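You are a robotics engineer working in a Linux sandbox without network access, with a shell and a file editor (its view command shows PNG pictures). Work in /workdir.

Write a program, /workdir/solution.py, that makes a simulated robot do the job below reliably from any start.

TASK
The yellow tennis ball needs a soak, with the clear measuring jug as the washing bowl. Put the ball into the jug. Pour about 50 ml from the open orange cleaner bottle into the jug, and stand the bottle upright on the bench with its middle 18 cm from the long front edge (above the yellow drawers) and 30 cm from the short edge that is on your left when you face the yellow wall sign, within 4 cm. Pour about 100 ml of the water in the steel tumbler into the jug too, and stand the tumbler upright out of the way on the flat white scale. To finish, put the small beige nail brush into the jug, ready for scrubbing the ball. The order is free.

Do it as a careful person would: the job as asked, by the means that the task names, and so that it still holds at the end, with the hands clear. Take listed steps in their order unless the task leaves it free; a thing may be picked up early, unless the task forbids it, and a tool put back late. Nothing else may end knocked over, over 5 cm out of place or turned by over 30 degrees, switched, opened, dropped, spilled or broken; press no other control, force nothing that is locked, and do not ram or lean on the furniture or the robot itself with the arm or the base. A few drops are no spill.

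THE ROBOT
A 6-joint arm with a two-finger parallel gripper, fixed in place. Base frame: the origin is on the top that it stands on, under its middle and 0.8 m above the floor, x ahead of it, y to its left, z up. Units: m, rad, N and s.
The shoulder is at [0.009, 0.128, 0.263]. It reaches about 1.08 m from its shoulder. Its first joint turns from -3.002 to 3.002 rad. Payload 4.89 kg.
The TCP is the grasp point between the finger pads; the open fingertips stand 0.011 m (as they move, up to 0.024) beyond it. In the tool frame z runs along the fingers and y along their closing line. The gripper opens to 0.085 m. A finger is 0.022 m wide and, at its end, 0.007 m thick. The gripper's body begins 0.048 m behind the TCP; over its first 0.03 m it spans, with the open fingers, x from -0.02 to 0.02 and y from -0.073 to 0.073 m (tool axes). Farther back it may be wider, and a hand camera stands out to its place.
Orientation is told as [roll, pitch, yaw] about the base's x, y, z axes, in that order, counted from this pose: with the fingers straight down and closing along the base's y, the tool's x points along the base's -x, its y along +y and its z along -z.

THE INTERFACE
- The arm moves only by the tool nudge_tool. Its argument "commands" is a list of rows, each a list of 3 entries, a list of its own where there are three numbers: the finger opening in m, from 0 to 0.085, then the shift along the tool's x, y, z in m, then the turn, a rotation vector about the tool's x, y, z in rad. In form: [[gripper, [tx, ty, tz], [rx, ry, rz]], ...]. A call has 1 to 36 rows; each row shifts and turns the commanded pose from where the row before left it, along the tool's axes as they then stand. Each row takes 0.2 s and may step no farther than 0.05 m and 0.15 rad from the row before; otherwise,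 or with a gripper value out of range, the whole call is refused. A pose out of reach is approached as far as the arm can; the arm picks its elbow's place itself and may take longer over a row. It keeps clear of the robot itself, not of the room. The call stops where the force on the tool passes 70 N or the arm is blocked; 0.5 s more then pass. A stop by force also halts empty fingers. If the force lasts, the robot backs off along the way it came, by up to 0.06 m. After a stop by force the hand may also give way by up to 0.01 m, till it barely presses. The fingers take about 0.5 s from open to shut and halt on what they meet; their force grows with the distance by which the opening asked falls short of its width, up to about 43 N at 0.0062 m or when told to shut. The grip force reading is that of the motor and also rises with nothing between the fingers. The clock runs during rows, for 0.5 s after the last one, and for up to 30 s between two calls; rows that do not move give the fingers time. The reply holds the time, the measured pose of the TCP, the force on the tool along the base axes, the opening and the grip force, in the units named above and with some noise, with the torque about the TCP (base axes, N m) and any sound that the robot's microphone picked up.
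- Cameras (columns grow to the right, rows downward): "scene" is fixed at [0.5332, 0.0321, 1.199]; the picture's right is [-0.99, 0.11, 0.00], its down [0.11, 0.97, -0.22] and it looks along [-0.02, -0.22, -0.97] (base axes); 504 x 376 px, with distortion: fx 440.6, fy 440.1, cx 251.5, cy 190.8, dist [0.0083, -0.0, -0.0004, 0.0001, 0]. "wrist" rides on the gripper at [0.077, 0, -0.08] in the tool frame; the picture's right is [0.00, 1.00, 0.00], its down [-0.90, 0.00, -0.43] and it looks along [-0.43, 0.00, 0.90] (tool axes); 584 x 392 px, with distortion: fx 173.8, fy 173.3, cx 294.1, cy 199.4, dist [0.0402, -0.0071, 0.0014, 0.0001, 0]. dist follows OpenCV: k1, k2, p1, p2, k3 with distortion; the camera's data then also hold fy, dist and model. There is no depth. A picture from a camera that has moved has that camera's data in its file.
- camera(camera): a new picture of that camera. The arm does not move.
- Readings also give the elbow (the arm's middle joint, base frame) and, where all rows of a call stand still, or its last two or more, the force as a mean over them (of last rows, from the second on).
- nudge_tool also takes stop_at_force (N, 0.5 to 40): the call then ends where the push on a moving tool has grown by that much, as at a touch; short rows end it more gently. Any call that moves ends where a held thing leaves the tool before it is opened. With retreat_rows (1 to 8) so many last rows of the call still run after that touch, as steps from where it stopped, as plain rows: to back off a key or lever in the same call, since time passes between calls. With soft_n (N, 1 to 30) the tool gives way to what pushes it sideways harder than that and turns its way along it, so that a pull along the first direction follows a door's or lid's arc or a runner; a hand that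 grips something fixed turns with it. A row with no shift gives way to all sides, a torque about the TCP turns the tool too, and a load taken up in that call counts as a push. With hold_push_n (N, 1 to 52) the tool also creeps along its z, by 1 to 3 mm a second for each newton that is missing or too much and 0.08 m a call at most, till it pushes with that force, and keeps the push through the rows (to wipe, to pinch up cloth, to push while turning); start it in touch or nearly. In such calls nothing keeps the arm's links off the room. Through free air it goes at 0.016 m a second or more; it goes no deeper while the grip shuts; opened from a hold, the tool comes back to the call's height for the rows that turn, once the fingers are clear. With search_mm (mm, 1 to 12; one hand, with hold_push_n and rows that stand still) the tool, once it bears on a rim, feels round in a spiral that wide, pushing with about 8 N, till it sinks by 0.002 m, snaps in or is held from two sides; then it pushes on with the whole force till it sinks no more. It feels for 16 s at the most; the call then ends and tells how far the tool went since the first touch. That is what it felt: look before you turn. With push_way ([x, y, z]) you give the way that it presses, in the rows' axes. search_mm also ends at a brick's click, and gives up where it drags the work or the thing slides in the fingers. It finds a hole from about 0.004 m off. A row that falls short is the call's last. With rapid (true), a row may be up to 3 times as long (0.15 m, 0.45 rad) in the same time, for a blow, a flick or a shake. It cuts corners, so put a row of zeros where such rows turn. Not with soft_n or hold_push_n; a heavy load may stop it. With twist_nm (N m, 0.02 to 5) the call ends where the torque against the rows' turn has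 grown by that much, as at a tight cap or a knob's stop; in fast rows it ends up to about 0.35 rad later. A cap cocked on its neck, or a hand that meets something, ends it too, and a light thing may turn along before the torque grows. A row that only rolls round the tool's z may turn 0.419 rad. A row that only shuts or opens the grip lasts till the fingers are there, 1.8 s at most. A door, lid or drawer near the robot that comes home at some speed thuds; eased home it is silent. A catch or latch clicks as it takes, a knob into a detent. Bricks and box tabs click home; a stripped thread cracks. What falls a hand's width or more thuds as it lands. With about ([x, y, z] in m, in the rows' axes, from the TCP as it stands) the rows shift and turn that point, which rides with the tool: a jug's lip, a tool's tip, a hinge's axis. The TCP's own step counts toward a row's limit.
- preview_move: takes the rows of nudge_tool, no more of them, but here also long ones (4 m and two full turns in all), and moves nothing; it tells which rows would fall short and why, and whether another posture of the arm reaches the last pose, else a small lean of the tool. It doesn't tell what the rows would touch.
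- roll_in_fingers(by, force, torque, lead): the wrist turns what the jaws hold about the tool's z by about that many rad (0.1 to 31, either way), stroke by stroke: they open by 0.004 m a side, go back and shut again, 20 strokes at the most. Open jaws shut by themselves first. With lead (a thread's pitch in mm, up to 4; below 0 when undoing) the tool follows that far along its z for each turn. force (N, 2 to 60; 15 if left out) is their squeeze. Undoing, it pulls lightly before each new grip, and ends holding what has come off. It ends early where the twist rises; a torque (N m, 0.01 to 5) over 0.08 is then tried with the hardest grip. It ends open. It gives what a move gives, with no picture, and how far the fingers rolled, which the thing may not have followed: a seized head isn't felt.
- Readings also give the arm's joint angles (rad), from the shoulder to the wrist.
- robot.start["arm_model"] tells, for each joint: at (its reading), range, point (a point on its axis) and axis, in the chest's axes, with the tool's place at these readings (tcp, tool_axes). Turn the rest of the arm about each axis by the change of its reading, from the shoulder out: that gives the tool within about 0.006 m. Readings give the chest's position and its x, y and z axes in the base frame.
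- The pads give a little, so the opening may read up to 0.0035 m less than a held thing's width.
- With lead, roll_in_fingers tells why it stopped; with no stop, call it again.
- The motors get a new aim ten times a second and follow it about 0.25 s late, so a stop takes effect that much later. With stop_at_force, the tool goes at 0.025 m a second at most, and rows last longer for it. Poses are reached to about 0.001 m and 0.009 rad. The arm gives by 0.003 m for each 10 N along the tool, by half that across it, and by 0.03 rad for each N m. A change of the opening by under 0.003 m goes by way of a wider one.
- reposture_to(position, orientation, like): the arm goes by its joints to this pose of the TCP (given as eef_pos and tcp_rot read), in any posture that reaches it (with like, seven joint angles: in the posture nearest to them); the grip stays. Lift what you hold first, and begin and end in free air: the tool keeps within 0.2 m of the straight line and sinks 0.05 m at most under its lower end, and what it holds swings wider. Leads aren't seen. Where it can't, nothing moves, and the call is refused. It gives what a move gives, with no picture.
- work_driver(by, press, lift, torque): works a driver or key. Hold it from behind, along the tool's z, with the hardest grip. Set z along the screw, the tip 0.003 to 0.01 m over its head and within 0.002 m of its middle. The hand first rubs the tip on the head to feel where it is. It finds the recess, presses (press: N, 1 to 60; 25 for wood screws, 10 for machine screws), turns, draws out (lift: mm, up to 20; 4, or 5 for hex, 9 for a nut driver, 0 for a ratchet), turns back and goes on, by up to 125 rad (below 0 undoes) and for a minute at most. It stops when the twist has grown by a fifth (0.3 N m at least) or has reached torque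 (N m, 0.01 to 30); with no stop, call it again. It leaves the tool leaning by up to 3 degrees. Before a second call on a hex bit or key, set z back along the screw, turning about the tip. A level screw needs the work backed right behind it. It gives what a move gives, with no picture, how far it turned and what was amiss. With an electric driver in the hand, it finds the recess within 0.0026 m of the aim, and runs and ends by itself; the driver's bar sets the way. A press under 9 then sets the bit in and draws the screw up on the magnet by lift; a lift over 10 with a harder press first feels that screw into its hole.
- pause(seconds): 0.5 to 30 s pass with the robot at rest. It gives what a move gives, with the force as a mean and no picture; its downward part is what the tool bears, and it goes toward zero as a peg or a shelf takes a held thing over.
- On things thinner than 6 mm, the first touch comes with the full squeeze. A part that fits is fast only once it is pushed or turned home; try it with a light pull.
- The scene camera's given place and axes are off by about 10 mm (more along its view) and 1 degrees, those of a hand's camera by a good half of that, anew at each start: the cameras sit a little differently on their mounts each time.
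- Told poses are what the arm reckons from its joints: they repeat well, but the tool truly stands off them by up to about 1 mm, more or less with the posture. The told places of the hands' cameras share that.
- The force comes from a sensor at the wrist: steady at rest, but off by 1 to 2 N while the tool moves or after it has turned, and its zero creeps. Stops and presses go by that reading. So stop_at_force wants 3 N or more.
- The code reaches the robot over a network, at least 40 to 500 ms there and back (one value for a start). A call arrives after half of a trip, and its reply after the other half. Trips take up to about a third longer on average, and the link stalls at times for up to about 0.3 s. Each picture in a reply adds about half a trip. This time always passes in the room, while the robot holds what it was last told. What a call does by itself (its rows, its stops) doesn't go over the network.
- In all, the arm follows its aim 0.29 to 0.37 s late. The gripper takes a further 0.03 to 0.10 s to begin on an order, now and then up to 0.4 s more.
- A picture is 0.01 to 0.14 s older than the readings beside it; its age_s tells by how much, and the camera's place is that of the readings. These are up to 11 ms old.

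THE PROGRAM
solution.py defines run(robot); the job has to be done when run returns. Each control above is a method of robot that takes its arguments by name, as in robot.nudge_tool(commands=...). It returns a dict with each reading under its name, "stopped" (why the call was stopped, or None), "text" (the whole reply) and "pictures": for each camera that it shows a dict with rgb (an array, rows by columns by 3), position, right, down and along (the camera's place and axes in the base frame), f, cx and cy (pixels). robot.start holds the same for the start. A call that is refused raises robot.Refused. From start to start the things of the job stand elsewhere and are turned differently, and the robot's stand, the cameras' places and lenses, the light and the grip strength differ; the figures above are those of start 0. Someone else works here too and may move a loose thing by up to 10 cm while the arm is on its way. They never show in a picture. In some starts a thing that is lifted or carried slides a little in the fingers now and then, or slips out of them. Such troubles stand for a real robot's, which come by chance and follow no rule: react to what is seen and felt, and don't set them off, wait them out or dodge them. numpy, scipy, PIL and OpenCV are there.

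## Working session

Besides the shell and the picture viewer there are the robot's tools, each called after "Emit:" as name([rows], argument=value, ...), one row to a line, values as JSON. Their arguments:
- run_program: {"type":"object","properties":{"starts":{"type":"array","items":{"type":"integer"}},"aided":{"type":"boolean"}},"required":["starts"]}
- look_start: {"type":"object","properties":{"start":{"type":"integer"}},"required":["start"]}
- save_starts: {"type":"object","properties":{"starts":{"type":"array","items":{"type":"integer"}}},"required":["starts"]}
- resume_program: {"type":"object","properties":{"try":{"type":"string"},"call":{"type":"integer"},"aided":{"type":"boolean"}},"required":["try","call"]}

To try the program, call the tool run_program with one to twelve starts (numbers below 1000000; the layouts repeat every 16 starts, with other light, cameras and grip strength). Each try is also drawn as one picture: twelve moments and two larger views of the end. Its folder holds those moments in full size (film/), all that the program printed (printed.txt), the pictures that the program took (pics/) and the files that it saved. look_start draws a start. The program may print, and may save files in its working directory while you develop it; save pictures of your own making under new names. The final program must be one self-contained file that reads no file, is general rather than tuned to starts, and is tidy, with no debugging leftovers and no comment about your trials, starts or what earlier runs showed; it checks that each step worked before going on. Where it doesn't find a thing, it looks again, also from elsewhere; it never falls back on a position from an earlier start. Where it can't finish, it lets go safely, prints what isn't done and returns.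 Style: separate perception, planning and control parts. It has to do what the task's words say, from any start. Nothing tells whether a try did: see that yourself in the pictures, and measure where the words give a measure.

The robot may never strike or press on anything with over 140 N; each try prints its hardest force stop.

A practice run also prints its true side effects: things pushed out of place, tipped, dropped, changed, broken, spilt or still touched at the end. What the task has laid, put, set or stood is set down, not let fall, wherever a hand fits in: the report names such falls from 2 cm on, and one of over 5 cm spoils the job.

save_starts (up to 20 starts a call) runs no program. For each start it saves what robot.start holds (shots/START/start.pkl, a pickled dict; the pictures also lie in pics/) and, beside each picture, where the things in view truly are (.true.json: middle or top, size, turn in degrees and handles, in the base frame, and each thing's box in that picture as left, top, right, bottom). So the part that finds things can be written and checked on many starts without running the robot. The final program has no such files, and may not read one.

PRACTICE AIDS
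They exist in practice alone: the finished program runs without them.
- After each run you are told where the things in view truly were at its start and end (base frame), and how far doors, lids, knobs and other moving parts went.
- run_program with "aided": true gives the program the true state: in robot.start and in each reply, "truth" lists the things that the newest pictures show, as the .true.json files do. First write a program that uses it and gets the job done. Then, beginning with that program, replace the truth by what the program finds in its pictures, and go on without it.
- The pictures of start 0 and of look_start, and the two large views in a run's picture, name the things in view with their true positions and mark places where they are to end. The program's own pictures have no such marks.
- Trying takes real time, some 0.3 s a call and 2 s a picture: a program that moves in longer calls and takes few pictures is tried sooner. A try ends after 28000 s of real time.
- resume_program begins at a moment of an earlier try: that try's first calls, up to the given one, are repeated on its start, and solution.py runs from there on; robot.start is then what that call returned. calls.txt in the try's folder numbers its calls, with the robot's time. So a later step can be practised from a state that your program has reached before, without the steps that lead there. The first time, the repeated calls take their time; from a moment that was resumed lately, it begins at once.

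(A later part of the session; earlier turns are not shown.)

View /workdir/runs/034_start100/film.png

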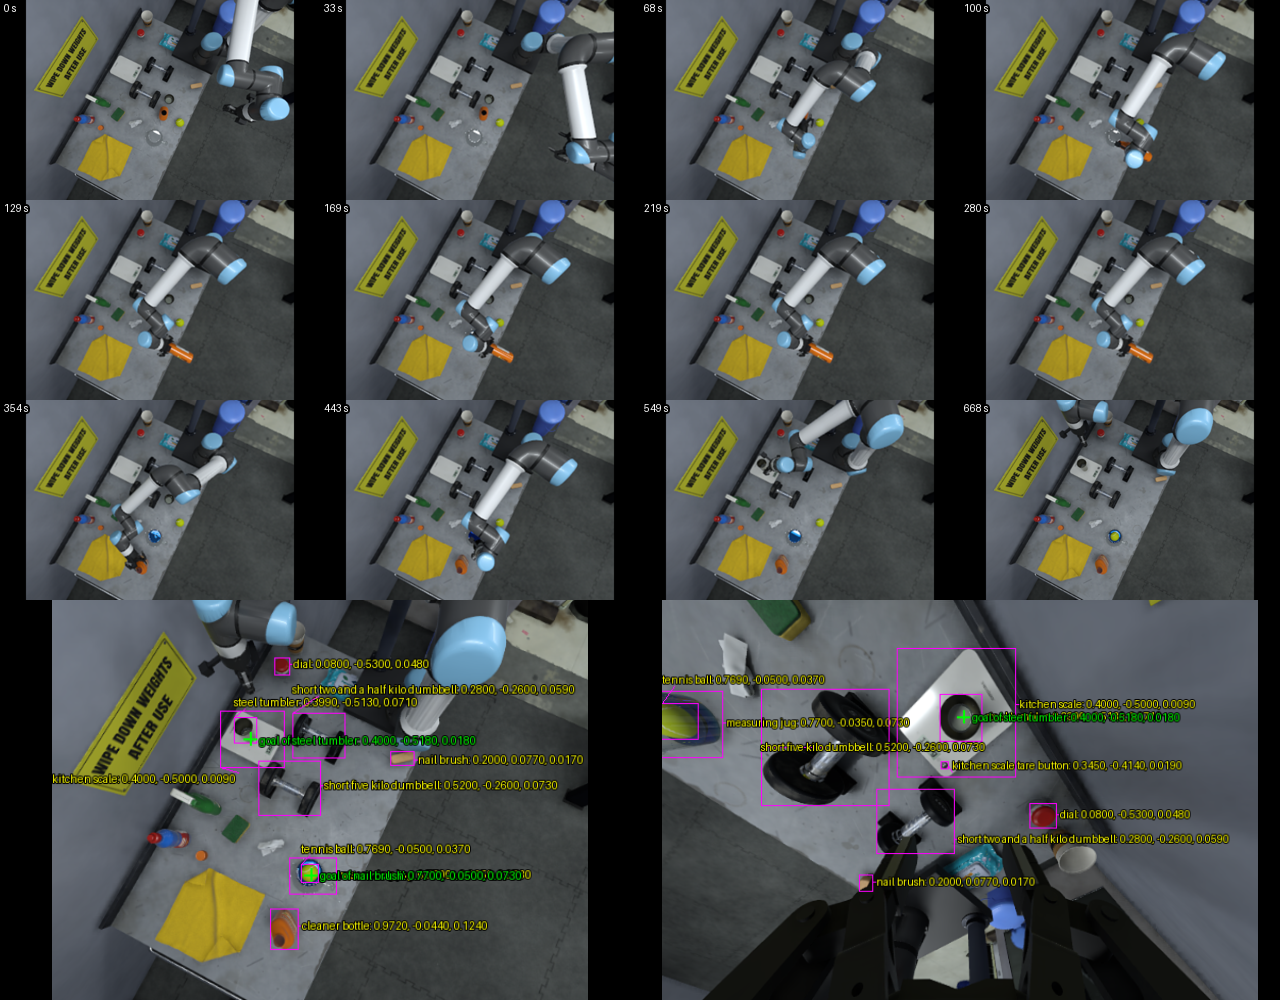

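```bash
cd /workdir && cat src/g_plan.py
```

```text
# ======================================================================================
# Planning
# ======================================================================================

MAP_STEP = 0.005
ROOMY = 0.04  # more clearance than this makes no pose better
LINK_RADIUS, TRUNK_RADIUS = 0.06, 0.11
FOREARM_RADIUS, FOREARM_GUARD = 0.04, 0.069  # the arm keeps its gripper outside the guard
ROBOT_PLATE = np.array([[x, y, z] for x in (-0.25, 0.13) for y in (-0.24, 0.14) for z in (0, 0.11)])
MAST, MAST_GUARD = np.array([-0.115, -0.175]), 0.11  # the mast that stands on the robot's plate
CAMERA_BODY = np.array([[x, y, z] for x in (0.03, 0.102) for y in (-0.023, 0.023)
                        for z in (-0.108, -0.075)])
APPROACH = (0.2, 0.14, 0.09, 0.045)  # the hand looks at a thing from these distances
LIFT = 0.17
EASY_LEAN = 35 * DEG  # up to this lean the hand can take any heading


@dataclass(frozen=True)
class Posture:
    joints: np.ndarray
    links: np.ndarray  # points on the middle line of the forearm and the wrist
    forearm: np.ndarray  # those of them that a sharply bent hand can meet, set closely
    trunk: np.ndarray  # points on the middle line of the column and the upper arm


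class Kinematics:
    """Closed-form postures of the arm, with the elbow up."""

    def __init__(self, start):
        model = start["arm_model"]
        points = np.array(model["point"]) + start["chest position"]
        axes = np.array(model["axis"])
        self.pivot = points[0]
        self.upper_arm = np.linalg.norm(np.cross(points[3] - points[1], axes[1]))
        self.forearm = np.linalg.norm(np.cross(points[4] - points[3], axes[1]))
        self.side_offset = (points[5] - points[0]) @ axes[1]
        self.wrist_link = abs((points[6] - points[5]) @ axes[5])
        self.hand_length = (np.add(model["tcp"], start["chest position"]) - points[5]) @ axes[6]
        self.ranges = np.array(model["range"])[[0, 1, 3, 4, 5, 6]] + [0.08, -0.08]
        self.ranges[2] = 0.4, 2.73  # keeps the elbow from stretching and from folding

    def solve(self, pose):
        """The posture for a hand pose, or None if it is out of reach."""
        axes = pose.axes
        along = axes[:, 2]
        wrist = pose.position - self.hand_length * along - self.pivot
        radius = math.hypot(wrist[0], wrist[1])
        if radius < self.side_offset + 0.05:
            return None
        base = bearing(wrist) - math.asin(self.side_offset / radius)
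        out, side = level(base), level(base + math.pi / 2)
        bend = math.acos(side @ along)
        back = side * math.cos(bend) - along
        pitch = math.atan2(back @ out, back[2])
        link = out * math.cos(pitch) - UP * math.sin(pitch)
        knuckle = wrist - self.wrist_link * link
        r, z = knuckle @ out, knuckle[2]
        cosine = (r * r + z * z - self.upper_arm ** 2 - self.forearm ** 2) / (
            2 * self.upper_arm * self.forearm)
        if abs(cosine) > 1 or r < 0.08:
            return None
        elbow = math.acos(cosine)
        shoulder = math.atan2(r, z) - math.atan2(self.forearm * math.sin(elbow),
                                                 self.upper_arm + self.forearm * cosine)
        roll = math.atan2(axes[:, 0] @ np.cross(link, along), -axes[:, 0] @ link)
        joints = np.array([base, shoulder, elbow, shoulder + elbow - pitch, bend, roll])
        if (joints < self.ranges[:, 0]).any() or (joints > self.ranges[:, 1]).any():
            return None
        chain = [self.upper_arm * (out * math.sin(shoulder) + UP * math.cos(shoulder)),
                 out * r + UP * z, knuckle, wrist, wrist + 0.09 * along]
        upper_arm = np.linspace(0, chain[0], 11) + self.side_offset * side
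        links = np.linspace(chain[:-1], chain[1:], 7).reshape(-1, 3)
        moving = np.vstack([upper_arm, np.linspace(upper_arm[-1], chain[0], 5), links])
        if np.linalg.norm((self.pivot + moving)[:, :2] - MAST, axis=1).min() < MAST_GUARD:
            return None
        forearm = np.linspace(chain[:2], chain[1:3], 20).reshape(-1, 3)
        trunk = np.vstack([np.linspace(-self.pivot[2] * UP, 0.05 * UP, 8), upper_arm])
        return Posture(joints, *(self.pivot + points for points in (links, forearm, trunk)))

    def unwound(self, pose):
        """The same pose with the heading that the last joint reaches without passing its stop."""
        wrist = pose.position - self.hand_length * pose.axes[:, 2] - self.pivot
        radius = max(math.hypot(wrist[0], wrist[1]), self.side_offset)
        base = bearing(wrist) - math.asin(self.side_offset / radius)
        return replace(pose, heading=base + (pose.heading - base) % math.tau)


def surface_points(hulls, spacing=0.012):
    """A thinned-out cloud of the corners of convex bodies and of the lines between them."""
    points = []
    for hull in hulls:
        count = min(int(np.linalg.norm(np.ptp(hull, axis=0)) / spacing) + 2, 12)
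        few = hull[::1 + len(hull) // 40]
        points += [hull, np.linspace(few[:, None], few[None, :], count).reshape(-1, 3)]
    points = np.vstack(points)
    return points[np.unique(np.round(points / spacing), axis=0, return_index=True)[1]]


class Solid:
    """A convex body that tells a lower bound of the distance to it."""

    def __init__(self, corners):
        self.faces = np.unique(spatial.ConvexHull(corners).equations.round(4), axis=0)
        self.centre = corners.mean(0)
        self.radius = np.linalg.norm(corners - self.centre, axis=1).max()

    def distances(self, points):
        ways = np.linalg.norm(points - self.centre, axis=1) - self.radius
        near = ways < 0.1
        ways[near] = (points[near] @ self.faces[:, :3].T + self.faces[:, 3]).max(1)
        return ways


def solids_of(thing):
    hulls = thing.hulls()
    if thing.kind is JUG:
        hulls.append(thing.to_base(np.vstack([JUG_HANDLE + [0.004, y, 0] for y in (-0.012, 0.012)]
                                             + [[[-0.072, 0, JUG_HEIGHT]]])))
    return [Solid(hull) for hull in hulls]


class Room:
    """All that the arm has to keep clear of: walls, clutter and the things of the job."""

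    def __init__(self, bench, heights, things):
        self.bench = bench
        self.solids = {}
        self.plate = Solid(ROBOT_PLATE)
        cells = bench.cells(MAP_STEP).reshape(-1, 3) + 0.016 * UP
        known = self.plate.distances(cells) < 0.015
        for thing in things:
            self.note(thing)
            margin = 0.025 if thing.kind in GRIPS else 0.012
            known |= self.solids[thing.kind][0].distances(cells) < margin
        heights = np.where(known.reshape(heights.shape), 0, heights)
        heights = ndimage.grey_closing(ndimage.grey_opening(heights, 3), 6)
        levels = np.arange(0, TALLEST_CLUTTER + 0.06, MAP_STEP)
        free = levels >= 1.1 * heights[..., None]
        self.field = MAP_STEP * np.where(free, ndimage.distance_transform_edt(free) - 0.5,
                                         0.5 - ndimage.distance_transform_edt(~free))

    def note(self, thing):
        self.solids[thing.kind] = solids_of(thing)

    def forget(self, kind):
        self.solids.pop(kind, None)

    def distances(self, points, ignore=()):
        """How far these points are from the nearest obstacle, the bench top aside."""
        along, across = self.bench.from_left(points), self.bench.from_front(points)
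        index = np.array([along, across, points[:, 2]]) / MAP_STEP
        inside = np.clip(index, 0, np.array(self.field.shape)[:, None] - 1)
        mapped = ndimage.map_coordinates(self.field, inside, order=1)
        beyond = np.linalg.norm(index - inside, axis=0) * MAP_STEP
        ways = [np.where(beyond > 0, np.hypot(mapped, beyond), mapped),
                along, BENCH_DEPTH - 0.02 - across, self.plate.distances(points)]
        ways += [solid.distances(points) for kind, solids in self.solids.items()
                 if kind not in ignore for solid in solids]
        return np.min(ways, axis=0)


@dataclass(frozen=True)
class Stance:
    """One way for the hand to stand to a thing that it takes. Angles are in degrees here."""
    lean: float
    cant: float = 0.0
    short: float = 0.0  # how far the grasp point stays short of the thing's axis
    cost: float = 0.0


def stances(leans, cants=(0,), shorts=(0.0,)):
    """All combinations, which cost the more the less plain they are."""
    return tuple(Stance(lean, cant, short, 2e-4 * lean + 7e-4 * abs(cant) + 0.3 * abs(short))
                 for lean, cant, short in product(leans, cants, shorts))


@dataclass(frozen=True)
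class Grip:
    """How a kind of thing is taken."""
    height: float  # of the grasp point
    opening: float  # on the way in and out
    squeeze: float  # the opening that is asked while it is held
    widths: tuple  # the opening that is read while it is held
    stances: tuple


# A vessel is not poured with less lean than in its first stance, since it would swing in the grip.
GRIPS = {
    BOTTLE: Grip(0.148, FULL_OPENING, 0.0, (0.052, 0.067),
                 (Stance(58, short=0.003), Stance(61, short=0.002),
                  Stance(52, short=0.01, cost=0.05))),
    TUMBLER: Grip(0.077, FULL_OPENING, 0.0, (0.056, 0.074), (Stance(35),)),
    BALL: Grip(0.035, FULL_OPENING, 0.05, (0.0505, 0.067), stances((0, 15, 30, 45))),
    BRUSH: Grip(0.032, 0.056, 0.0, (0.028, 0.046),
                stances((0, 15, 30, 45, 58), (0, 12, -12, 24, -24), (0.0, 0.02, -0.02))),
}


def line(start, goal, pivot=np.zeros(3)):
    """Poses that take a point of the tool along a straight line while the hand turns evenly."""
    ends = [np.append(pose.to_base(pivot), pose.angles) for pose in (start, goal)]
    count = int((np.abs(ends[1] - ends[0]) / [0.02, 0.02, 0.02, 0.1, 0.05, 0.05]).max()) + 2
    return [Pose.putting(pivot, row[:3], *row[3:]) for row in np.linspace(*ends, count)]


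def swing(start, goal, pivot):
    """Poses that swing round the arm's first joint from one pose to another."""
    ends = [np.array([bearing(p.position - pivot), distance(p.position, pivot), p.position[2],
                      *p.angles]) for p in (start, goal)]
    count = int((np.abs(ends[1] - ends[0]) / [0.04, 0.025, 0.025, 0.12, 0.1, 0.1]).max()) + 2
    return [Pose(at_height(pivot + radius * level(angle), z), *angles)
            for angle, radius, z, *angles in np.linspace(*ends, count)]


class Planner:
    """Chooses hand poses and routes that are in reach and keep clear of the room."""

    HEADINGS = np.arange(0, 360, 10) * DEG

    def __init__(self, kinematics, room, camera):
        self.kinematics, self.room = kinematics, room
        self.camera = camera  # its place in the tool frame
        self.gripper = surface_points(hand_hulls(FULL_OPENING))
        self.shunned = []  # poses that the hand did not get to

    @staticmethod
    def body(opening, load=None):
        """Points of the hand and of what it holds, in the tool frame."""
        return surface_points(hand_hulls(opening) + [CAMERA_BODY] + (load.hulls() if load else []))

    def meets_forearm(self, forearm, body):
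        return (spatial.distance.cdist(forearm, self.gripper).min() < FOREARM_GUARD
                or spatial.distance.cdist(forearm, body).min() < FOREARM_RADIUS)

    def clearance(self, poses, body, ignore=(), enough=-1.0):
        """The least clearance over some poses; -1 where one is out of reach or under enough.

        An elbow that is nearly stretched or folded counts as little clearance.
        """
        least = 1.0
        for pose in poses:
            posture = self.kinematics.solve(pose)
            if posture is None:
                return -1.0
            points = pose.to_base(body)
            off_trunk = spatial.distance.cdist(points, posture.trunk).min() - TRUNK_RADIUS
            if off_trunk < 0 or self.meets_forearm(pose.to_tool(posture.forearm), body):
                return -1.0
            least = min(least, self.room.distances(points, ignore).min(), off_trunk + 0.015,
                        self.room.distances(posture.links).min() - LINK_RADIUS,
                        posture.links[:, 2].min() - LINK_RADIUS,
                        0.15 * (posture.joints[2] - 0.3), 0.5 * (2.74 - posture.joints[2]))
            if least < enough:
                return -1.0
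        return least

    def best(self, options, body, ignore, what):
        """The best of some (poses, cost) options: the roomiest, with its cost taken off."""
        rooms, worths = [-0.008, 0.015, ROOMY], [-0.054, 0.015, ROOMY]
        winner, top = None, -1.0
        options = [(poses, cost + 0.1 * self.setbacks(poses)) for poses, cost in options]
        for poses, cost in sorted(options, key=lambda option: option[1]):
            if ROOMY - cost <= top:
                break
            room = self.clearance(poses, body, ignore, np.interp(top + cost, worths, rooms))
            if room > -1 and np.interp(room, rooms, worths) - cost > top:
                winner, top = poses, np.interp(room, rooms, worths) - cost
        if winner is None:
            raise NoRoom(f"there is no room to {what}")
        return winner

    def setbacks(self, poses):
        """How often the hand has failed to get to a pose like one of these."""
        return sum(any(distance(pose.position, other.position) < 0.06
                       and np.abs(wrap(pose.angles - other.angles)).max() < 14 * DEG
                       for pose in poses) for other in self.shunned)

    def effort(self, pose, now):
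        """A small cost for turning the hand far and for ending near the last joint's stop."""
        pose = self.kinematics.unwound(pose)
        from_stop = abs(wrap(pose.heading - bearing(pose.position - self.kinematics.pivot) + 0.2))
        return 0.002 * abs(pose.heading - now.heading) + 0.01 * max(0.5 - from_stop, 0)

    def route(self, start, goal, body):
        """Paths that lead up, across and down, at the lowest height that is roomy."""
        if self.clearance([start], body) == -1:
            better = self.escape(start, body)
            return [line(start, better)] + self.route(better, goal, body)
        goal = self.kinematics.unwound(goal)
        at_ends = min(self.clearance([pose], body) for pose in (start, goal))
        found, top = None, min(0.005, at_ends - 0.005)
        for z in np.arange(min(start.position[2], goal.position[2]), 0.6, 0.03):
            first, last = start.raised_to(z), goal.raised_to(z)
            up, down = line(start, first), line(last, goal)
            if self.clearance(up + down, body) < min(0.01, at_ends - 0.003):
                break
            for across in self.crossings(first, last):
                room = self.clearance(across, body, enough=top)
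                if room > max(top, -1) and self.unbroken(across):
                    found, top = [up, across, down], room
                    if top >= ROOMY:
                        return found
        if found is None:
            self.shunned.append(goal)
            raise NoWay("there is no free way for the hand")
        return found

    def escape(self, start, body):
        """A pose well in reach that is near to one at the edge of it."""
        outward = level(bearing(start.position - self.kinematics.pivot))
        options = [([replace(start.shifted(way * outward + rise * UP), lean=start.lean + lean,
                             heading=start.heading + spin)],
                    0.3 * (abs(way) + rise) + 0.05 * (abs(lean) + abs(spin)))
                   for way, rise, lean, spin in product((0, -0.03, 0.03, -0.08, 0.08), (0, 0.04),
                                                        (0, -0.15, 0.15), (0, -0.2, 0.2))]
        return self.best(options, body, (), "move on")[0]

    def crossings(self, first, last):
        """A plain swing, and swings by way of a distance and a lean that let the hand turn."""
        pivot = self.kinematics.pivot
        z = max(first.position[2], last.position[2])
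        inner = [replace(pose, position=at_height(
            pivot + 0.5 * level(bearing(pose.position - pivot)), z)) for pose in (first, last)]
        turned = [Pose(pose.position, *other.angles) for pose, other in zip(inner, inner[::-1])]
        eased = [[replace(pose, lean=min(pose.lean, EASY_LEAN)) for pose in poses]
                 for poses in ((first, last), inner)]
        for stops in ([], turned[:1], turned[1:], inner, *eased):
            poses = [first, *stops, last]
            yield [first] + [pose for a, b in zip(poses, poses[1:])
                             for pose in swing(a, b, pivot)[1:]]

    def unbroken(self, path):
        rolls = [self.kinematics.solve(pose).joints[-1] for pose in path]
        return np.abs(np.diff(rolls)).max() < 1

    def look(self, spot, targets, view, now, load):
        """The pose that puts the camera at a spot and shows it most of the target points."""
        leans = np.array([12, 25, 38] if load else [0, 12, 25, 38]) * DEG
        options = []
        for heading, lean in product(self.HEADINGS[::2], leans):
            pose = Pose.putting(CAMERA_IN_TOOL, spot, heading, lean)
            seen = view.sees(view.from_tool(pose.to_tool(targets)))
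            options.append(([pose], 0.05 * (1 - seen.mean()) + self.effort(pose, now)))
        return self.best(options, self.body(FULL_OPENING, load), (), "look from there")[0]

    @staticmethod
    def ways_in(pose, cost):
        """Options that lead to a pose: the pose, the points of its approach, and a lift."""
        for slope, share in product({min(pose.lean, EASY_LEAN), pose.lean / 3}, (1.0, 0.7)):
            poses = [pose.backed_off(share * way, slope) for way in (0,) + APPROACH + (0.02,)]
            poses += [pose.shifted(rise * UP) for rise in (0.05, 0.1, LIFT)]
            yield poses, cost + 0.015 * (min(pose.lean, EASY_LEAN) - slope) + 0.02 * (1 - share)

    def taking(self, thing, heading, stance):
        height = GRIPS[thing.kind].height + 2e-4 * abs(stance.cant)
        place = thing.foot + height * UP - stance.short * level(heading)
        return self.kinematics.unwound(Pose(place, heading, stance.lean * DEG, stance.cant * DEG))

    def blindness(self, thing, pose):
        """A cost for holding the bottle so that the camera sees little of what is in it."""
        if thing.kind is not BOTTLE:
            return 0.0
        return 0.1 * abs(neck_slant(Load.taken(thing, pose), self.camera) - 42 * DEG)

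    def grasp(self, thing, now):
        """A grasp, and the shifts from it to the points of its approach, the farthest first."""
        grip = GRIPS[thing.kind]
        headings = (thing.yaw, thing.yaw + math.pi) if thing.kind.turns else self.HEADINGS
        options = []
        for heading, stance in product(headings, grip.stances):
            pose = self.taking(thing, heading, stance)
            options += self.ways_in(pose, stance.cost + self.blindness(thing, pose)
                                    + self.effort(pose, now))
        grasp, *approach = self.best(options, self.body(grip.opening), [thing.kind],
                                     f"take the {thing.kind.name}")
        return grasp, [pose.position - grasp.position for pose in approach[:len(APPROACH)]]

    def set_down(self, load, goal, now, support):
        """The pose that stands a load at or near a goal, and the shift that clears the hand.

        It favours the headings at which the thing can be taken again in its first stance.
        """
        grip, options = GRIPS[load.kind], []
        empty = self.body(grip.opening)
        for heading in self.HEADINGS:
            again = self.taking(Thing(load.kind, goal), heading, grip.stances[0])
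            awkward = all(self.clearance(poses, empty, [support], 0.015) < 0
                          for poses, _ in self.ways_in(again, 0))
            for shift in [np.zeros(3), *ring(0.018, 0, 6)]:
                pose = self.kinematics.unwound(load.standing(goal + shift, heading))
                options += self.ways_in(pose, 0.03 * awkward + self.effort(pose, now)
                                        + 1.5 * np.linalg.norm(shift))
        pose, clear, *_ = self.best(options, self.body(FULL_OPENING, load), [support],
                                    f"stand the {load.kind.name}")
        return pose, clear.position - pose.position

    def release(self, load, jug, now):
        """The pose that holds a load as deep in the jug as the hand's knuckles let it."""
        middle = np.vstack(load.hulls()).mean(0) * [1, 0, 0]
        place = at_height(jug.foot, JUG_HEIGHT - 0.012)
        options = []
        for heading in self.HEADINGS:
            pose = self.kinematics.unwound(Pose.putting(middle, place, heading, 0.0))
            options.append(([pose, pose.shifted(0.12 * UP)], self.effort(pose, now)))
        return self.best(options, self.body(FULL_OPENING), [JUG], "reach into the jug")[0]


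def bottle_keeps(tilt):
    return np.interp(tilt / DEG, (90, 98, 104), (462, 262, 132))


def tumbler_keeps(tilt):
    return water_under(TUMBLER_HEIGHT - tumbler_bore(TUMBLER_HEIGHT) * math.tan(tilt), tilt) + 6


@dataclass(frozen=True, eq=False)
class Dose:
    """What is poured from a vessel, and how. Tilts are in degrees here."""
    liquid: str
    amount: float
    tolerance: float
    vessel: Kind
    lip: np.ndarray
    in_hand: object  # (View, Load) -> (the load as it is seen, how much is in it)
    keeps: object  # a tilt in rad -> how much stays in the vessel
    usual_fill: float
    reserve: float  # the first go stays this much short, and later ones less and less
    tilts: tuple  # the range in which it pours
    way_down: tuple  # the tilts at which the hand stops to look
    way_back: tuple  # the same after a go; at the first of them the liquid runs back and settles
    waits: tuple  # in s, between the pictures while the liquid runs out


CLEANER = Dose("cleaner", 50, 5, BOTTLE, np.array([BOTTLE_MOUTH, 0, BOTTLE_LIP]), bottle_in_hand,
               bottle_keeps, 386, 30, (90, 102), (50, 56, 62, 76, 82, 83, 84, 85, 86),
               (78, 83, 84, 85, 86, 87), (1.5, 2, 3, 4, 6, 8))
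WATER = Dose("water", 100, 7, TUMBLER, np.array([TUMBLER_RIM, 0, TUMBLER_HEIGHT]), tumbler_in_hand,
             tumbler_keeps, 155, 0, (45, 80), (10, 24, 34), (36, 30, 24), (1.5, 1.5, 2))


class Account:
    """Keeps count of what has run out of a vessel, and tells how far to tilt it for the rest."""

    GOES = 8

    def __init__(self, dose):
        self.dose = dose
        self.full = self.left = dose.usual_fill
        self.goes = 0
        self.surplus = 0.0  # how much more stays in the vessel than its tilt lets expect

    @property
    def poured(self):
        return self.full - self.left

    def before_go(self, amounts):
        """Enters the amounts that the pictures of a new grip show, if there are any."""
        if self.goes:
            self.left = np.median(amounts + [self.left])
            self.surplus -= self.dose.reserve / 2
        else:
            self.full = self.left = np.median(amounts + [self.dose.usual_fill])

    def next_tilt(self):
        dose = self.dose
        if self.goes == self.GOES:
            raise Failure(f"too little {dose.liquid} runs out")
        reserve = dose.reserve * min(1 - self.poured / dose.amount, 1) ** 2
        aim = self.full - dose.amount + reserve - self.surplus
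        self.goes += 1
        tilts = np.linspace(*dose.tilts, 200) * DEG
        return tilts[np.argmin([abs(dose.keeps(tilt) - aim) for tilt in tilts])]

    def after_go(self, tilt, amounts):
        """Enters what should be left after a tilt, and what the pictures show of it."""
        expected = self.dose.keeps(tilt)
        self.left = np.median(amounts + [min(self.left, expected + self.surplus)])
        if amounts:
            self.surplus = self.left - expected


class Pour:
    """The hand poses that tilt a held vessel about its lip, just above the jug."""

    GAP = 0.02

    def __init__(self, dose, jug, heading):
        self.dose, self.jug, self.heading = dose, jug, heading
        self.own_points = surface_points(dose.vessel.hulls + [dose.lip[None]])
        self.hand_points = surface_points(hand_hulls(0.065))

    def pose(self, load, tilt):
        spot = at_height(self.jug.foot - 0.012 * level(self.heading), 0)
        pose = Pose.putting(load.to_tool(self.dose.lip), spot, self.heading,
                            load.upright_lean - tilt)
        points = pose.to_base(np.vstack([load.to_tool(self.own_points), self.hand_points]))
        beyond_rim = np.linalg.norm((points - self.jug.foot)[:, :2], axis=1) - JUG_RIM - 0.04
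        needed = JUG_HEIGHT + self.GAP - np.clip(beyond_rim, 0, 0.02) - points[:, 2]
        return pose.shifted(needed.max() * UP)

    def path(self, load, now, tilt):
        first = load.upright_lean - now.lean
        tilts = np.linspace(first, tilt, int(abs(tilt - first) / (2 * DEG)) + 2)
        return [now] + [self.pose(load, between) for between in tilts[1:]]

    @classmethod
    def plan(cls, planner, dose, load, jug, now):
        """Chooses the side to pour from, with room to spare for a vessel that sags in the grip."""
        pour = cls(dose, jug, 0.0)
        options = []
        for pour.heading in planner.HEADINGS:
            poses = [pour.pose(load, tilt) for tilt in np.linspace(0, dose.tilts[1] + 4, 7) * DEG]
            options.append((poses, planner.effort(poses[0], now)))
        poses = planner.best(options, planner.body(0.065, load), [JUG], "pour")
        pour.heading = planner.kinematics.unwound(poses[0]).heading
        return pour
```

```bash
cd /workdir && cat src/k_job.py src/h_ctrl.py
```

```text
# ======================================================================================
# The job: its steps
# ======================================================================================

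BOTTLE_FROM_LEFT, BOTTLE_FROM_FRONT = 0.30, 0.18
NEAR_GOAL = 0.027
TRIES, NEW_GRIPS = 8, 3


class Job:
    """Each step can begin again after a mishap, and returns once its result has been checked."""

    def __init__(self, robot):
        self.hand = Hand(robot, Kinematics(robot.start))
        self.scout = Scout(self.hand)
        self.accounts = {dose: Account(dose) for dose in (CLEANER, WATER)}
        self.first_grip = None  # how the load lay in the fingers when it was taken
        self.new_grips = Counter()

    @property
    def planner(self):
        return self.scout.planner

    # ---- taking and letting go ---------------------------------------------------------

    def take(self, kind):
        hand, grip = self.hand, GRIPS[kind]
        if hand.holds(kind):
            return
        self.put_back()
        grasp, approach = self.planner.grasp(self.scout.where(kind), hand.pose)
        hand.opening = grip.opening
        hand.travel(grasp.shifted(approach[0]), self.planner)
        try:
            self.close_in(kind, grasp, approach)
        except Mishap:
            hand.set_opening(grip.opening)
            hand.move(grasp.shifted(approach[0]), GENTLE)
            raise
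        hand.load = Load.taken(self.scout.things[kind], hand.pose)
        self.track(standing=True)
        self.first_grip = hand.load
        self.scout.room.forget(kind)
        hand.move(hand.pose.shifted(0.02 * UP), CREEP)
        hand.move(hand.pose.shifted((LIFT - 0.02) * UP), GENTLE)

    def close_in(self, kind, grasp, approach):
        """Goes in step by step, aiming anew by a picture at each, and shuts the fingers."""
        hand, grip, first = self.hand, GRIPS[kind], self.scout.things[kind]
        for shift in approach[1:] + [np.zeros(3)]:
            self.scout.watch(kind)
            thing = self.scout.things[kind]
            aim = replace(grasp, position=thing.to_base(first.to_own(grasp.position)),
                          heading=grasp.heading + thing.yaw - first.yaw)
            if hand.move(aim.shifted(shift), GENTLE, touch=7 if shift[2] < 0.05 else None):
                if np.linalg.norm(hand.position - aim.position) > 0.007:
                    self.scout.in_doubt.add(kind)
                    raise Mishap(f"the hand touched something on its way to the {kind.name}")
                hand.move(hand.pose.shifted(0.1 * approach[-1]), CREEP)
        hand.set_opening(grip.squeeze)
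        if not grip.widths[0] < hand.width < grip.widths[1]:
            self.scout.in_doubt.add(kind)
            raise Mishap(f"the fingers missed the {kind.name}")

    def track(self, view=None, standing=False):
        """Sees how a held vessel lies in the fingers. Gives how much is in it, if that shows."""
        hand = self.hand
        for dose in (CLEANER, WATER):
            if hand.holds(dose.vessel) and not hand.barely_holds():
                load, amount = dose.in_hand(view or hand.look(), hand.load, standing)
                hand.load = load or hand.load.out_of_sight()
                return amount
        return None

    def ask_new_grip(self, reason):
        """Has the load taken anew, unless that has been done often enough."""
        kind = self.hand.load.kind
        if self.new_grips[kind] < NEW_GRIPS or self.hand.barely_holds():
            self.new_grips[kind] += 1
            raise Sagged(reason)

    def check_grip(self):
        load, first = self.hand.load, self.first_grip
        if first.upright_lean < (GRIPS[load.kind].stances[0].lean - 3) * DEG:
            self.ask_new_grip(f"the {load.kind.name} has to be turned before it can be poured")
        if (load.slack or np.linalg.norm(load.grasp_point - first.grasp_point) > 0.012
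                or abs(load.upright_lean - first.upright_lean) > 12 * DEG):
            self.ask_new_grip(f"the {load.kind.name} has slid in the fingers")

    def set_down(self, goal, support=None):
        """Lowers the held thing until it is felt to stand, and lets go of it."""
        hand, kind = self.hand, self.hand.load.kind
        pose, clear = self.planner.set_down(hand.load, goal, hand.pose, support)
        place = pose.to_base(hand.load.foot)
        hand.travel(pose.shifted(LIFT * UP), self.planner)
        for height in (0.09, 0.05, 0.04):
            self.track()
            pose = hand.load.standing(place, pose.heading)
            hand.move(pose.shifted((height + hand.load.slack) * UP), GENTLE)
        if self.feel_down(pose) > 0.04 + hand.load.slack:
            self.scout.in_doubt.update([support] if support else [])
            raise Blocked(f"the {kind.name} was not felt to stand", pose)
        hand.load = None
        hand.set_opening(GRIPS[kind].opening)
        self.scout.note(Thing(kind, place, pose.heading))
        hand.move(hand.pose.shifted(clear), GENTLE)

    def feel_down(self, pose):
        """How far above a pose the load comes to bear twice in a row; endless if it does not."""
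        last = math.inf
        for _ in range(6):
            if not self.hand.move(pose.shifted(-0.03 * UP), FEEL, touch=3.5):
                break
            above = self.hand.position[2] - pose.position[2]
            if abs(above - last) < 0.004:
                return above
            last = above
        return math.inf

    def put_back(self):
        """Frees the hand by standing what it holds where that was taken from."""
        if self.hand.load:
            self.set_down(self.scout.things[self.hand.load.kind].foot, None)

    # ---- pouring -----------------------------------------------------------------------

    def tilt(self, pour, tilt, pace=GENTLE):
        self.hand.follow(pour.path(self.hand.load, self.hand.pose, tilt), pace)

    def stop_at(self, pour, tilt):
        """The view at a tilt, and a list of the amount that it shows, if it shows one."""
        self.tilt(pour, tilt * DEG)
        view = self.hand.look()
        amount = self.track(view)
        return view, [] if amount is None else [amount]

    def lead_in(self, pour):
        """Tilts to just short of pouring, with an eye on grip and jug. Gives the amounts seen."""
        scout, dose = self.scout, pour.dose
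        amounts, sightings = [], 0
        for tilt in dose.way_down:
            view, amount = self.stop_at(pour, tilt)
            amounts += amount
            self.check_grip()
            sightings += scout.watch(JUG, view)
            pour.jug = scout.things[JUG]
        if not sightings and not scout.false_alarms[JUG]:
            scout.in_doubt.add(JUG)
            raise Mishap("the jug is out of sight")
        if not amounts:
            self.ask_new_grip(f"the {dose.liquid} does not show in the {dose.vessel.name}")
        return amounts

    def let_run(self, pour, tilt):
        """Keeps the vessel at a tilt, even if it sags in the grip, while the liquid runs out."""
        hand = self.hand
        self.tilt(pour, tilt - 8 * DEG)
        self.track()
        self.check_grip()
        for _ in range(4):
            self.tilt(pour, tilt, CREEP)
            for seconds in pour.dose.waits:
                hand.wait(seconds)
                self.track()
                if hand.load.tilt(hand.axes) < tilt - 0.4 * DEG:
                    break
            else:
                return

    def gauge(self, pour):
        """The amounts that the vessel shows after a go; none if they do not agree."""
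        for _ in range(2):
            self.tilt(pour, pour.dose.way_back[0] * DEG)
            self.hand.wait(3)
            amounts = [amount for tilt in pour.dose.way_back
                       for amount in self.stop_at(pour, tilt)[1]]
            if len(amounts) > 1 and np.median(np.abs(amounts - np.median(amounts))) < 7:
                return amounts
        return []

    def measure_out(self, pour):
        """Pours, gauges what is left, and tops up until the dose is out."""
        hand, dose, account = self.hand, pour.dose, self.accounts[pour.dose]
        account.before_go(self.lead_in(pour))
        while account.poured < dose.amount - dose.tolerance:
            self.let_run(pour, account.next_tilt())
            steepest = hand.axes
            amounts = self.gauge(pour)
            account.after_go(hand.load.tilt(steepest), amounts)
            if not amounts:
                self.ask_new_grip(f"the {dose.liquid} cannot be gauged")

    # ---- the steps ---------------------------------------------------------------------

    def pour(self, dose):
        hand = self.hand
        self.scout.where(JUG)
        self.take(dose.vessel)
        self.track()
        self.check_grip()
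        pour = Pour.plan(self.planner, dose, hand.load, self.scout.where(JUG), hand.pose)
        hand.travel(pour.pose(hand.load, 0).shifted(0.04 * UP), self.planner)
        self.track()
        self.check_grip()
        hand.move(pour.pose(hand.load, 0), GENTLE)
        try:
            self.measure_out(pour)
        finally:
            if hand.load:
                self.tilt(pour, 0)
        poured = self.accounts[dose].poured
        print(f"Poured about {poured:.0f} ml of {dose.liquid}.")
        if poured > dose.amount + 3 * dose.tolerance:
            raise Failure(f"too much {dose.liquid} ran out")

    def goal_of(self, kind):
        """Where a vessel is to stand, and the thing that it stands on."""
        if kind is BOTTLE:
            return self.scout.bench.point(BOTTLE_FROM_LEFT, BOTTLE_FROM_FRONT), None
        return self.scout.where(SCALE).to_base(SCALE_PAN), SCALE

    def at_goal(self, kind):
        return (not self.hand.holds(kind)
                and distance(self.scout.where(kind).foot, self.goal_of(kind)[0]) < NEAR_GOAL)

    def stand(self, kind):
        scout, support = self.scout, self.goal_of(kind)[1]
        if not self.at_goal(kind):
            self.take(kind)
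            if support:
                scout.visit(support, 0.35)
            self.set_down(*self.goal_of(kind))
        view = scout.visit(kind, 0.45).view
        if support:
            scout.watch(support, view)
        if not self.at_goal(kind):
            raise Mishap(f"the {kind.name} stands off its place")

    def see_cleaner(self):
        if not self.scout.shows_in_jug(cleaner_likeness, 0.005):
            raise Failure("no cleaner shows in the jug")

    def put_in_jug(self, kind):
        hand, scout = self.hand, self.scout
        if kind in scout.in_doubt and scout.shows_in_jug(kind.likeness, 0.06):
            return
        self.take(kind)
        pose = self.planner.release(hand.load, scout.where(JUG), hand.pose)
        hand.travel(pose.shifted(0.12 * UP), self.planner)
        for height in (0.06, 0.0):
            before = scout.things[JUG].foot
            scout.watch(JUG)
            pose = pose.shifted(scout.things[JUG].foot - before)
            if hand.move(pose.shifted(height * UP), GENTLE, touch=4):
                break
        if hand.position[2] > pose.position[2] + 0.015:
            hand.move(pose.shifted(0.12 * UP), GENTLE)
            scout.in_doubt.add(JUG)
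            raise Sagged(f"the {kind.name} did not go into the jug's mouth")
        hand.load = None
        hand.set_opening(0.072 if kind is BALL else 0.048, 3)
        scout.lose(kind, pose.position)
        hand.move(pose.shifted(0.12 * UP), GENTLE)
        if not scout.shows_in_jug(kind.likeness, 0.06):
            raise Mishap(f"the {kind.name} does not show in the jug")

    # ---- the whole ---------------------------------------------------------------------

    def recover(self, mishap):
        """Gets the hand into free air again."""
        hand = self.hand
        if isinstance(mishap, Slipped):
            hand.set_opening(GRIPS[mishap.kind].opening)
            self.scout.lose(mishap.kind, hand.position)
        if isinstance(mishap, Blocked) and self.planner:
            self.planner.shunned.append(mishap.goal)
        if isinstance(mishap, (Slipped, Blocked, Sagged)):
            hand.move(hand.pose.raised_to(0.3), GENTLE)
            hand.wait(2)
        if isinstance(mishap, Sagged):
            self.put_back()

    def persist(self, step, *arguments):
        """Does a step, anew after each mishap. Gives the reason if it stays undone."""
        self.scout.false_alarms.clear()
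        mishap = None
        for _ in range(TRIES):
            try:
                if mishap:
                    self.recover(mishap)
                step(*arguments)
                return None
            except Mishap as new_mishap:
                mishap = new_mishap
                print(f"Trying again, since {mishap}.")
            except Failure as failure:
                return failure
        return mishap

    def run(self):
        failure = self.persist(self.scout.survey)
        if failure:
            print(f"Nothing is done, since {failure}.")
            return
        steps = (("pour the cleaner", self.pour, CLEANER),
                 ("stand the bottle", self.stand, BOTTLE),
                 ("see the cleaner in the jug", self.see_cleaner),
                 ("pour the water", self.pour, WATER),
                 ("stand the tumbler", self.stand, TUMBLER),
                 ("put the ball in", self.put_in_jug, BALL),
                 ("put the brush in", self.put_in_jug, BRUSH),
                 ("stand the bottle", self.stand, BOTTLE),
                 ("stand the tumbler", self.stand, TUMBLER),
                 ("free the hand", self.put_back))
        outcomes = {name: self.persist(*step) for name, *step in steps}
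        for name, failure in outcomes.items():
            if failure:
                print(f"Not done: {name}, since {failure}.")
        if not any(outcomes.values()):
            print("The job is done.")


def run(robot):
    Job(robot).run()


# ======================================================================================
# Control
# ======================================================================================

ROW_TIME = 0.2
MAX_ROWS = 36


class Slipped(Mishap):
    """What the hand held has left it."""

    def __init__(self, kind):
        super().__init__(f"the {kind.name} slipped out of the fingers")
        self.kind = kind


class Sagged(Mishap):
    """The load lies badly in the fingers, and has to be taken anew."""


class Blocked(Mishap):
    """The hand did not get where it was sent."""

    def __init__(self, reason, goal):
        super().__init__(reason)
        self.goal = goal


@dataclass(frozen=True)
class Pace:
    speed: float
    turn_speed: float


FREE, CARRY, GENTLE = Pace(0.2, 0.6), Pace(0.12, 0.4), Pace(0.06, 0.2)
CREEP, FEEL = Pace(0.012, 0.1), Pace(0.008, 0.1)


class Hand:
    """Moves the arm along paths, works the fingers and takes pictures."""

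    def __init__(self, robot, kinematics):
        self.robot, self.kinematics = robot, kinematics
        self.opening = FULL_OPENING
        self.load = None
        self._take(robot.start)
        self.pose = self._measured_pose()
        self.camera = Camera(robot.start["pictures"]["wrist"], self.position, self.axes)

    def _take(self, reply):
        self.reading = reply
        self.position = np.array(reply["eef_pos"], float)
        self.axes = Rotation.from_euler("xyz", reply["tcp_rot"]).as_matrix() * [-1, 1, -1]
        self.width = reply["gripper_width"]

    def _measured_pose(self):
        return self.kinematics.unwound(Pose.from_axes(self.position, self.axes))

    def _send(self, poses, **options):
        """One call through these poses; tells why it was stopped, if it was."""
        rows, position, axes = [], self.position, self.axes
        for pose in poses:
            rows.append([float(self.opening), ((pose.position - position) @ axes).tolist(),
                         turn_between(axes, pose.axes).tolist()])
            position, axes = pose.position, pose.axes
        try:
            self._take(self.robot.nudge_tool(commands=rows, **options))
        except self.robot.Refused as refusal:
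            raise Blocked(f"a move was refused: {refusal}", poses[-1]) from refusal
        stopped = self.reading["stopped"]
        short = (np.linalg.norm(self.position - position) > 0.008
                 or np.linalg.norm(turn_between(self.axes, axes)) > 0.05)
        self.pose = self._measured_pose() if stopped or short else poses[-1]
        self._check_load(stopped)
        return stopped or ("the arm fell short" if short else None)

    def _check_load(self, stopped):
        """Tells by the fingers' opening whether the load is still where they took it."""
        if not self.load:
            return
        if "left the tool" in (stopped or ""):
            self._take(self.robot.pause(seconds=1))
        kind, grip = self.load.kind, GRIPS[self.load.kind]
        if self.width < min(grip.widths[0], grip.squeeze + 0.005):
            self.load = None
            raise Slipped(kind)
        if self.barely_holds() and not self.load.slack:
            self.load = self.load.out_of_sight()
            raise Sagged(f"the {kind.name} hangs by its end")

    def barely_holds(self):
        return self.width < GRIPS[self.load.kind].widths[0]

    @staticmethod
    def _timed(path, pace):
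        """Lists of one pose for each row, call by call, that ease in and out along a path."""
        table = np.array([np.append(pose.position, pose.angles) for pose in path])
        steps = np.diff(table, axis=0)
        times = np.append(0, np.cumsum(1e-6 + np.maximum(
            np.linalg.norm(steps[:, :3], axis=1) / pace.speed,
            np.linalg.norm(steps[:, 3:], axis=1) / pace.turn_speed)))
        calls = math.ceil(times[-1] / ROW_TIME / (MAX_ROWS - 4))
        count = math.ceil(times[-1] / ROW_TIME / calls) + 2
        speeds = np.minimum(np.minimum(np.arange(count), np.arange(count)[::-1]) + 1, 3)
        shares = np.append(np.cumsum(speeds) / speeds.sum(), 1.0)
        for call in range(calls):
            moments = (call + shares) * times[-1] / calls
            rows = np.column_stack([np.interp(moments, times, column) for column in table.T])
            yield [Pose(row[:3], *row[3:]) for row in rows]

    def follow(self, path, pace, touch=None):
        """Goes along a path. With a touch force it may end early, and tells whether it did."""
        if (np.allclose(path[0].position, path[-1].position, atol=1e-4)
                and np.allclose(path[0].angles, path[-1].angles, atol=1e-4)):
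            return False
        options = {"stop_at_force": touch} if touch else {}
        for poses in self._timed(path, pace):
            stopped = self._send(poses, **options)
            if stopped and touch and "as was asked" in stopped:
                return True
            if stopped:
                self._retrace(path)
                raise Blocked(stopped, path[-1])
        return False

    def _retrace(self, path):
        """Goes back to the start of a path that the hand has got stuck on."""
        reached = np.argmin([np.linalg.norm(pose.position - self.position) + 0.1 * np.linalg.norm(
            turn_between(pose.axes, self.axes)) for pose in path])
        here = replace(self.pose, heading=path[reached].heading
                       + wrap(self.pose.heading - path[reached].heading))
        for poses in self._timed([here] + path[:max(reached, 1)][::-1], GENTLE):
            if self._send(poses):
                break

    def move(self, goal, pace, touch=None, pivot=np.zeros(3)):
        goal = replace(goal, heading=self.pose.heading + wrap(goal.heading - self.pose.heading))
        return self.follow(line(self.pose, goal, pivot), pace, touch)

    def travel(self, goal, planner):
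        for path in planner.route(self.pose, goal, planner.body(self.width, self.load)):
            self.follow(path, CARRY if self.load else FREE)

    def holds(self, kind):
        return self.load is not None and self.load.kind is kind

    def set_opening(self, opening, steps=1):
        """Shuts or opens the fingers; in several steps it goes more softly."""
        for self.opening in np.linspace(self.width, opening, steps + 1)[1:].clip(0, FULL_OPENING):
            self._send([self.pose] * (4 if steps == 1 else 1))

    def wait(self, seconds):
        self._take(self.robot.pause(seconds=seconds))
        self._check_load(self.reading["stopped"])

    def look(self):
        view = View(self.robot.camera(camera="wrist")["pictures"]["wrist"], self.camera, self.width)
        if self.load:
            view.clear &= view.uncovered(self.load.hulls(), 10)
        return view
```

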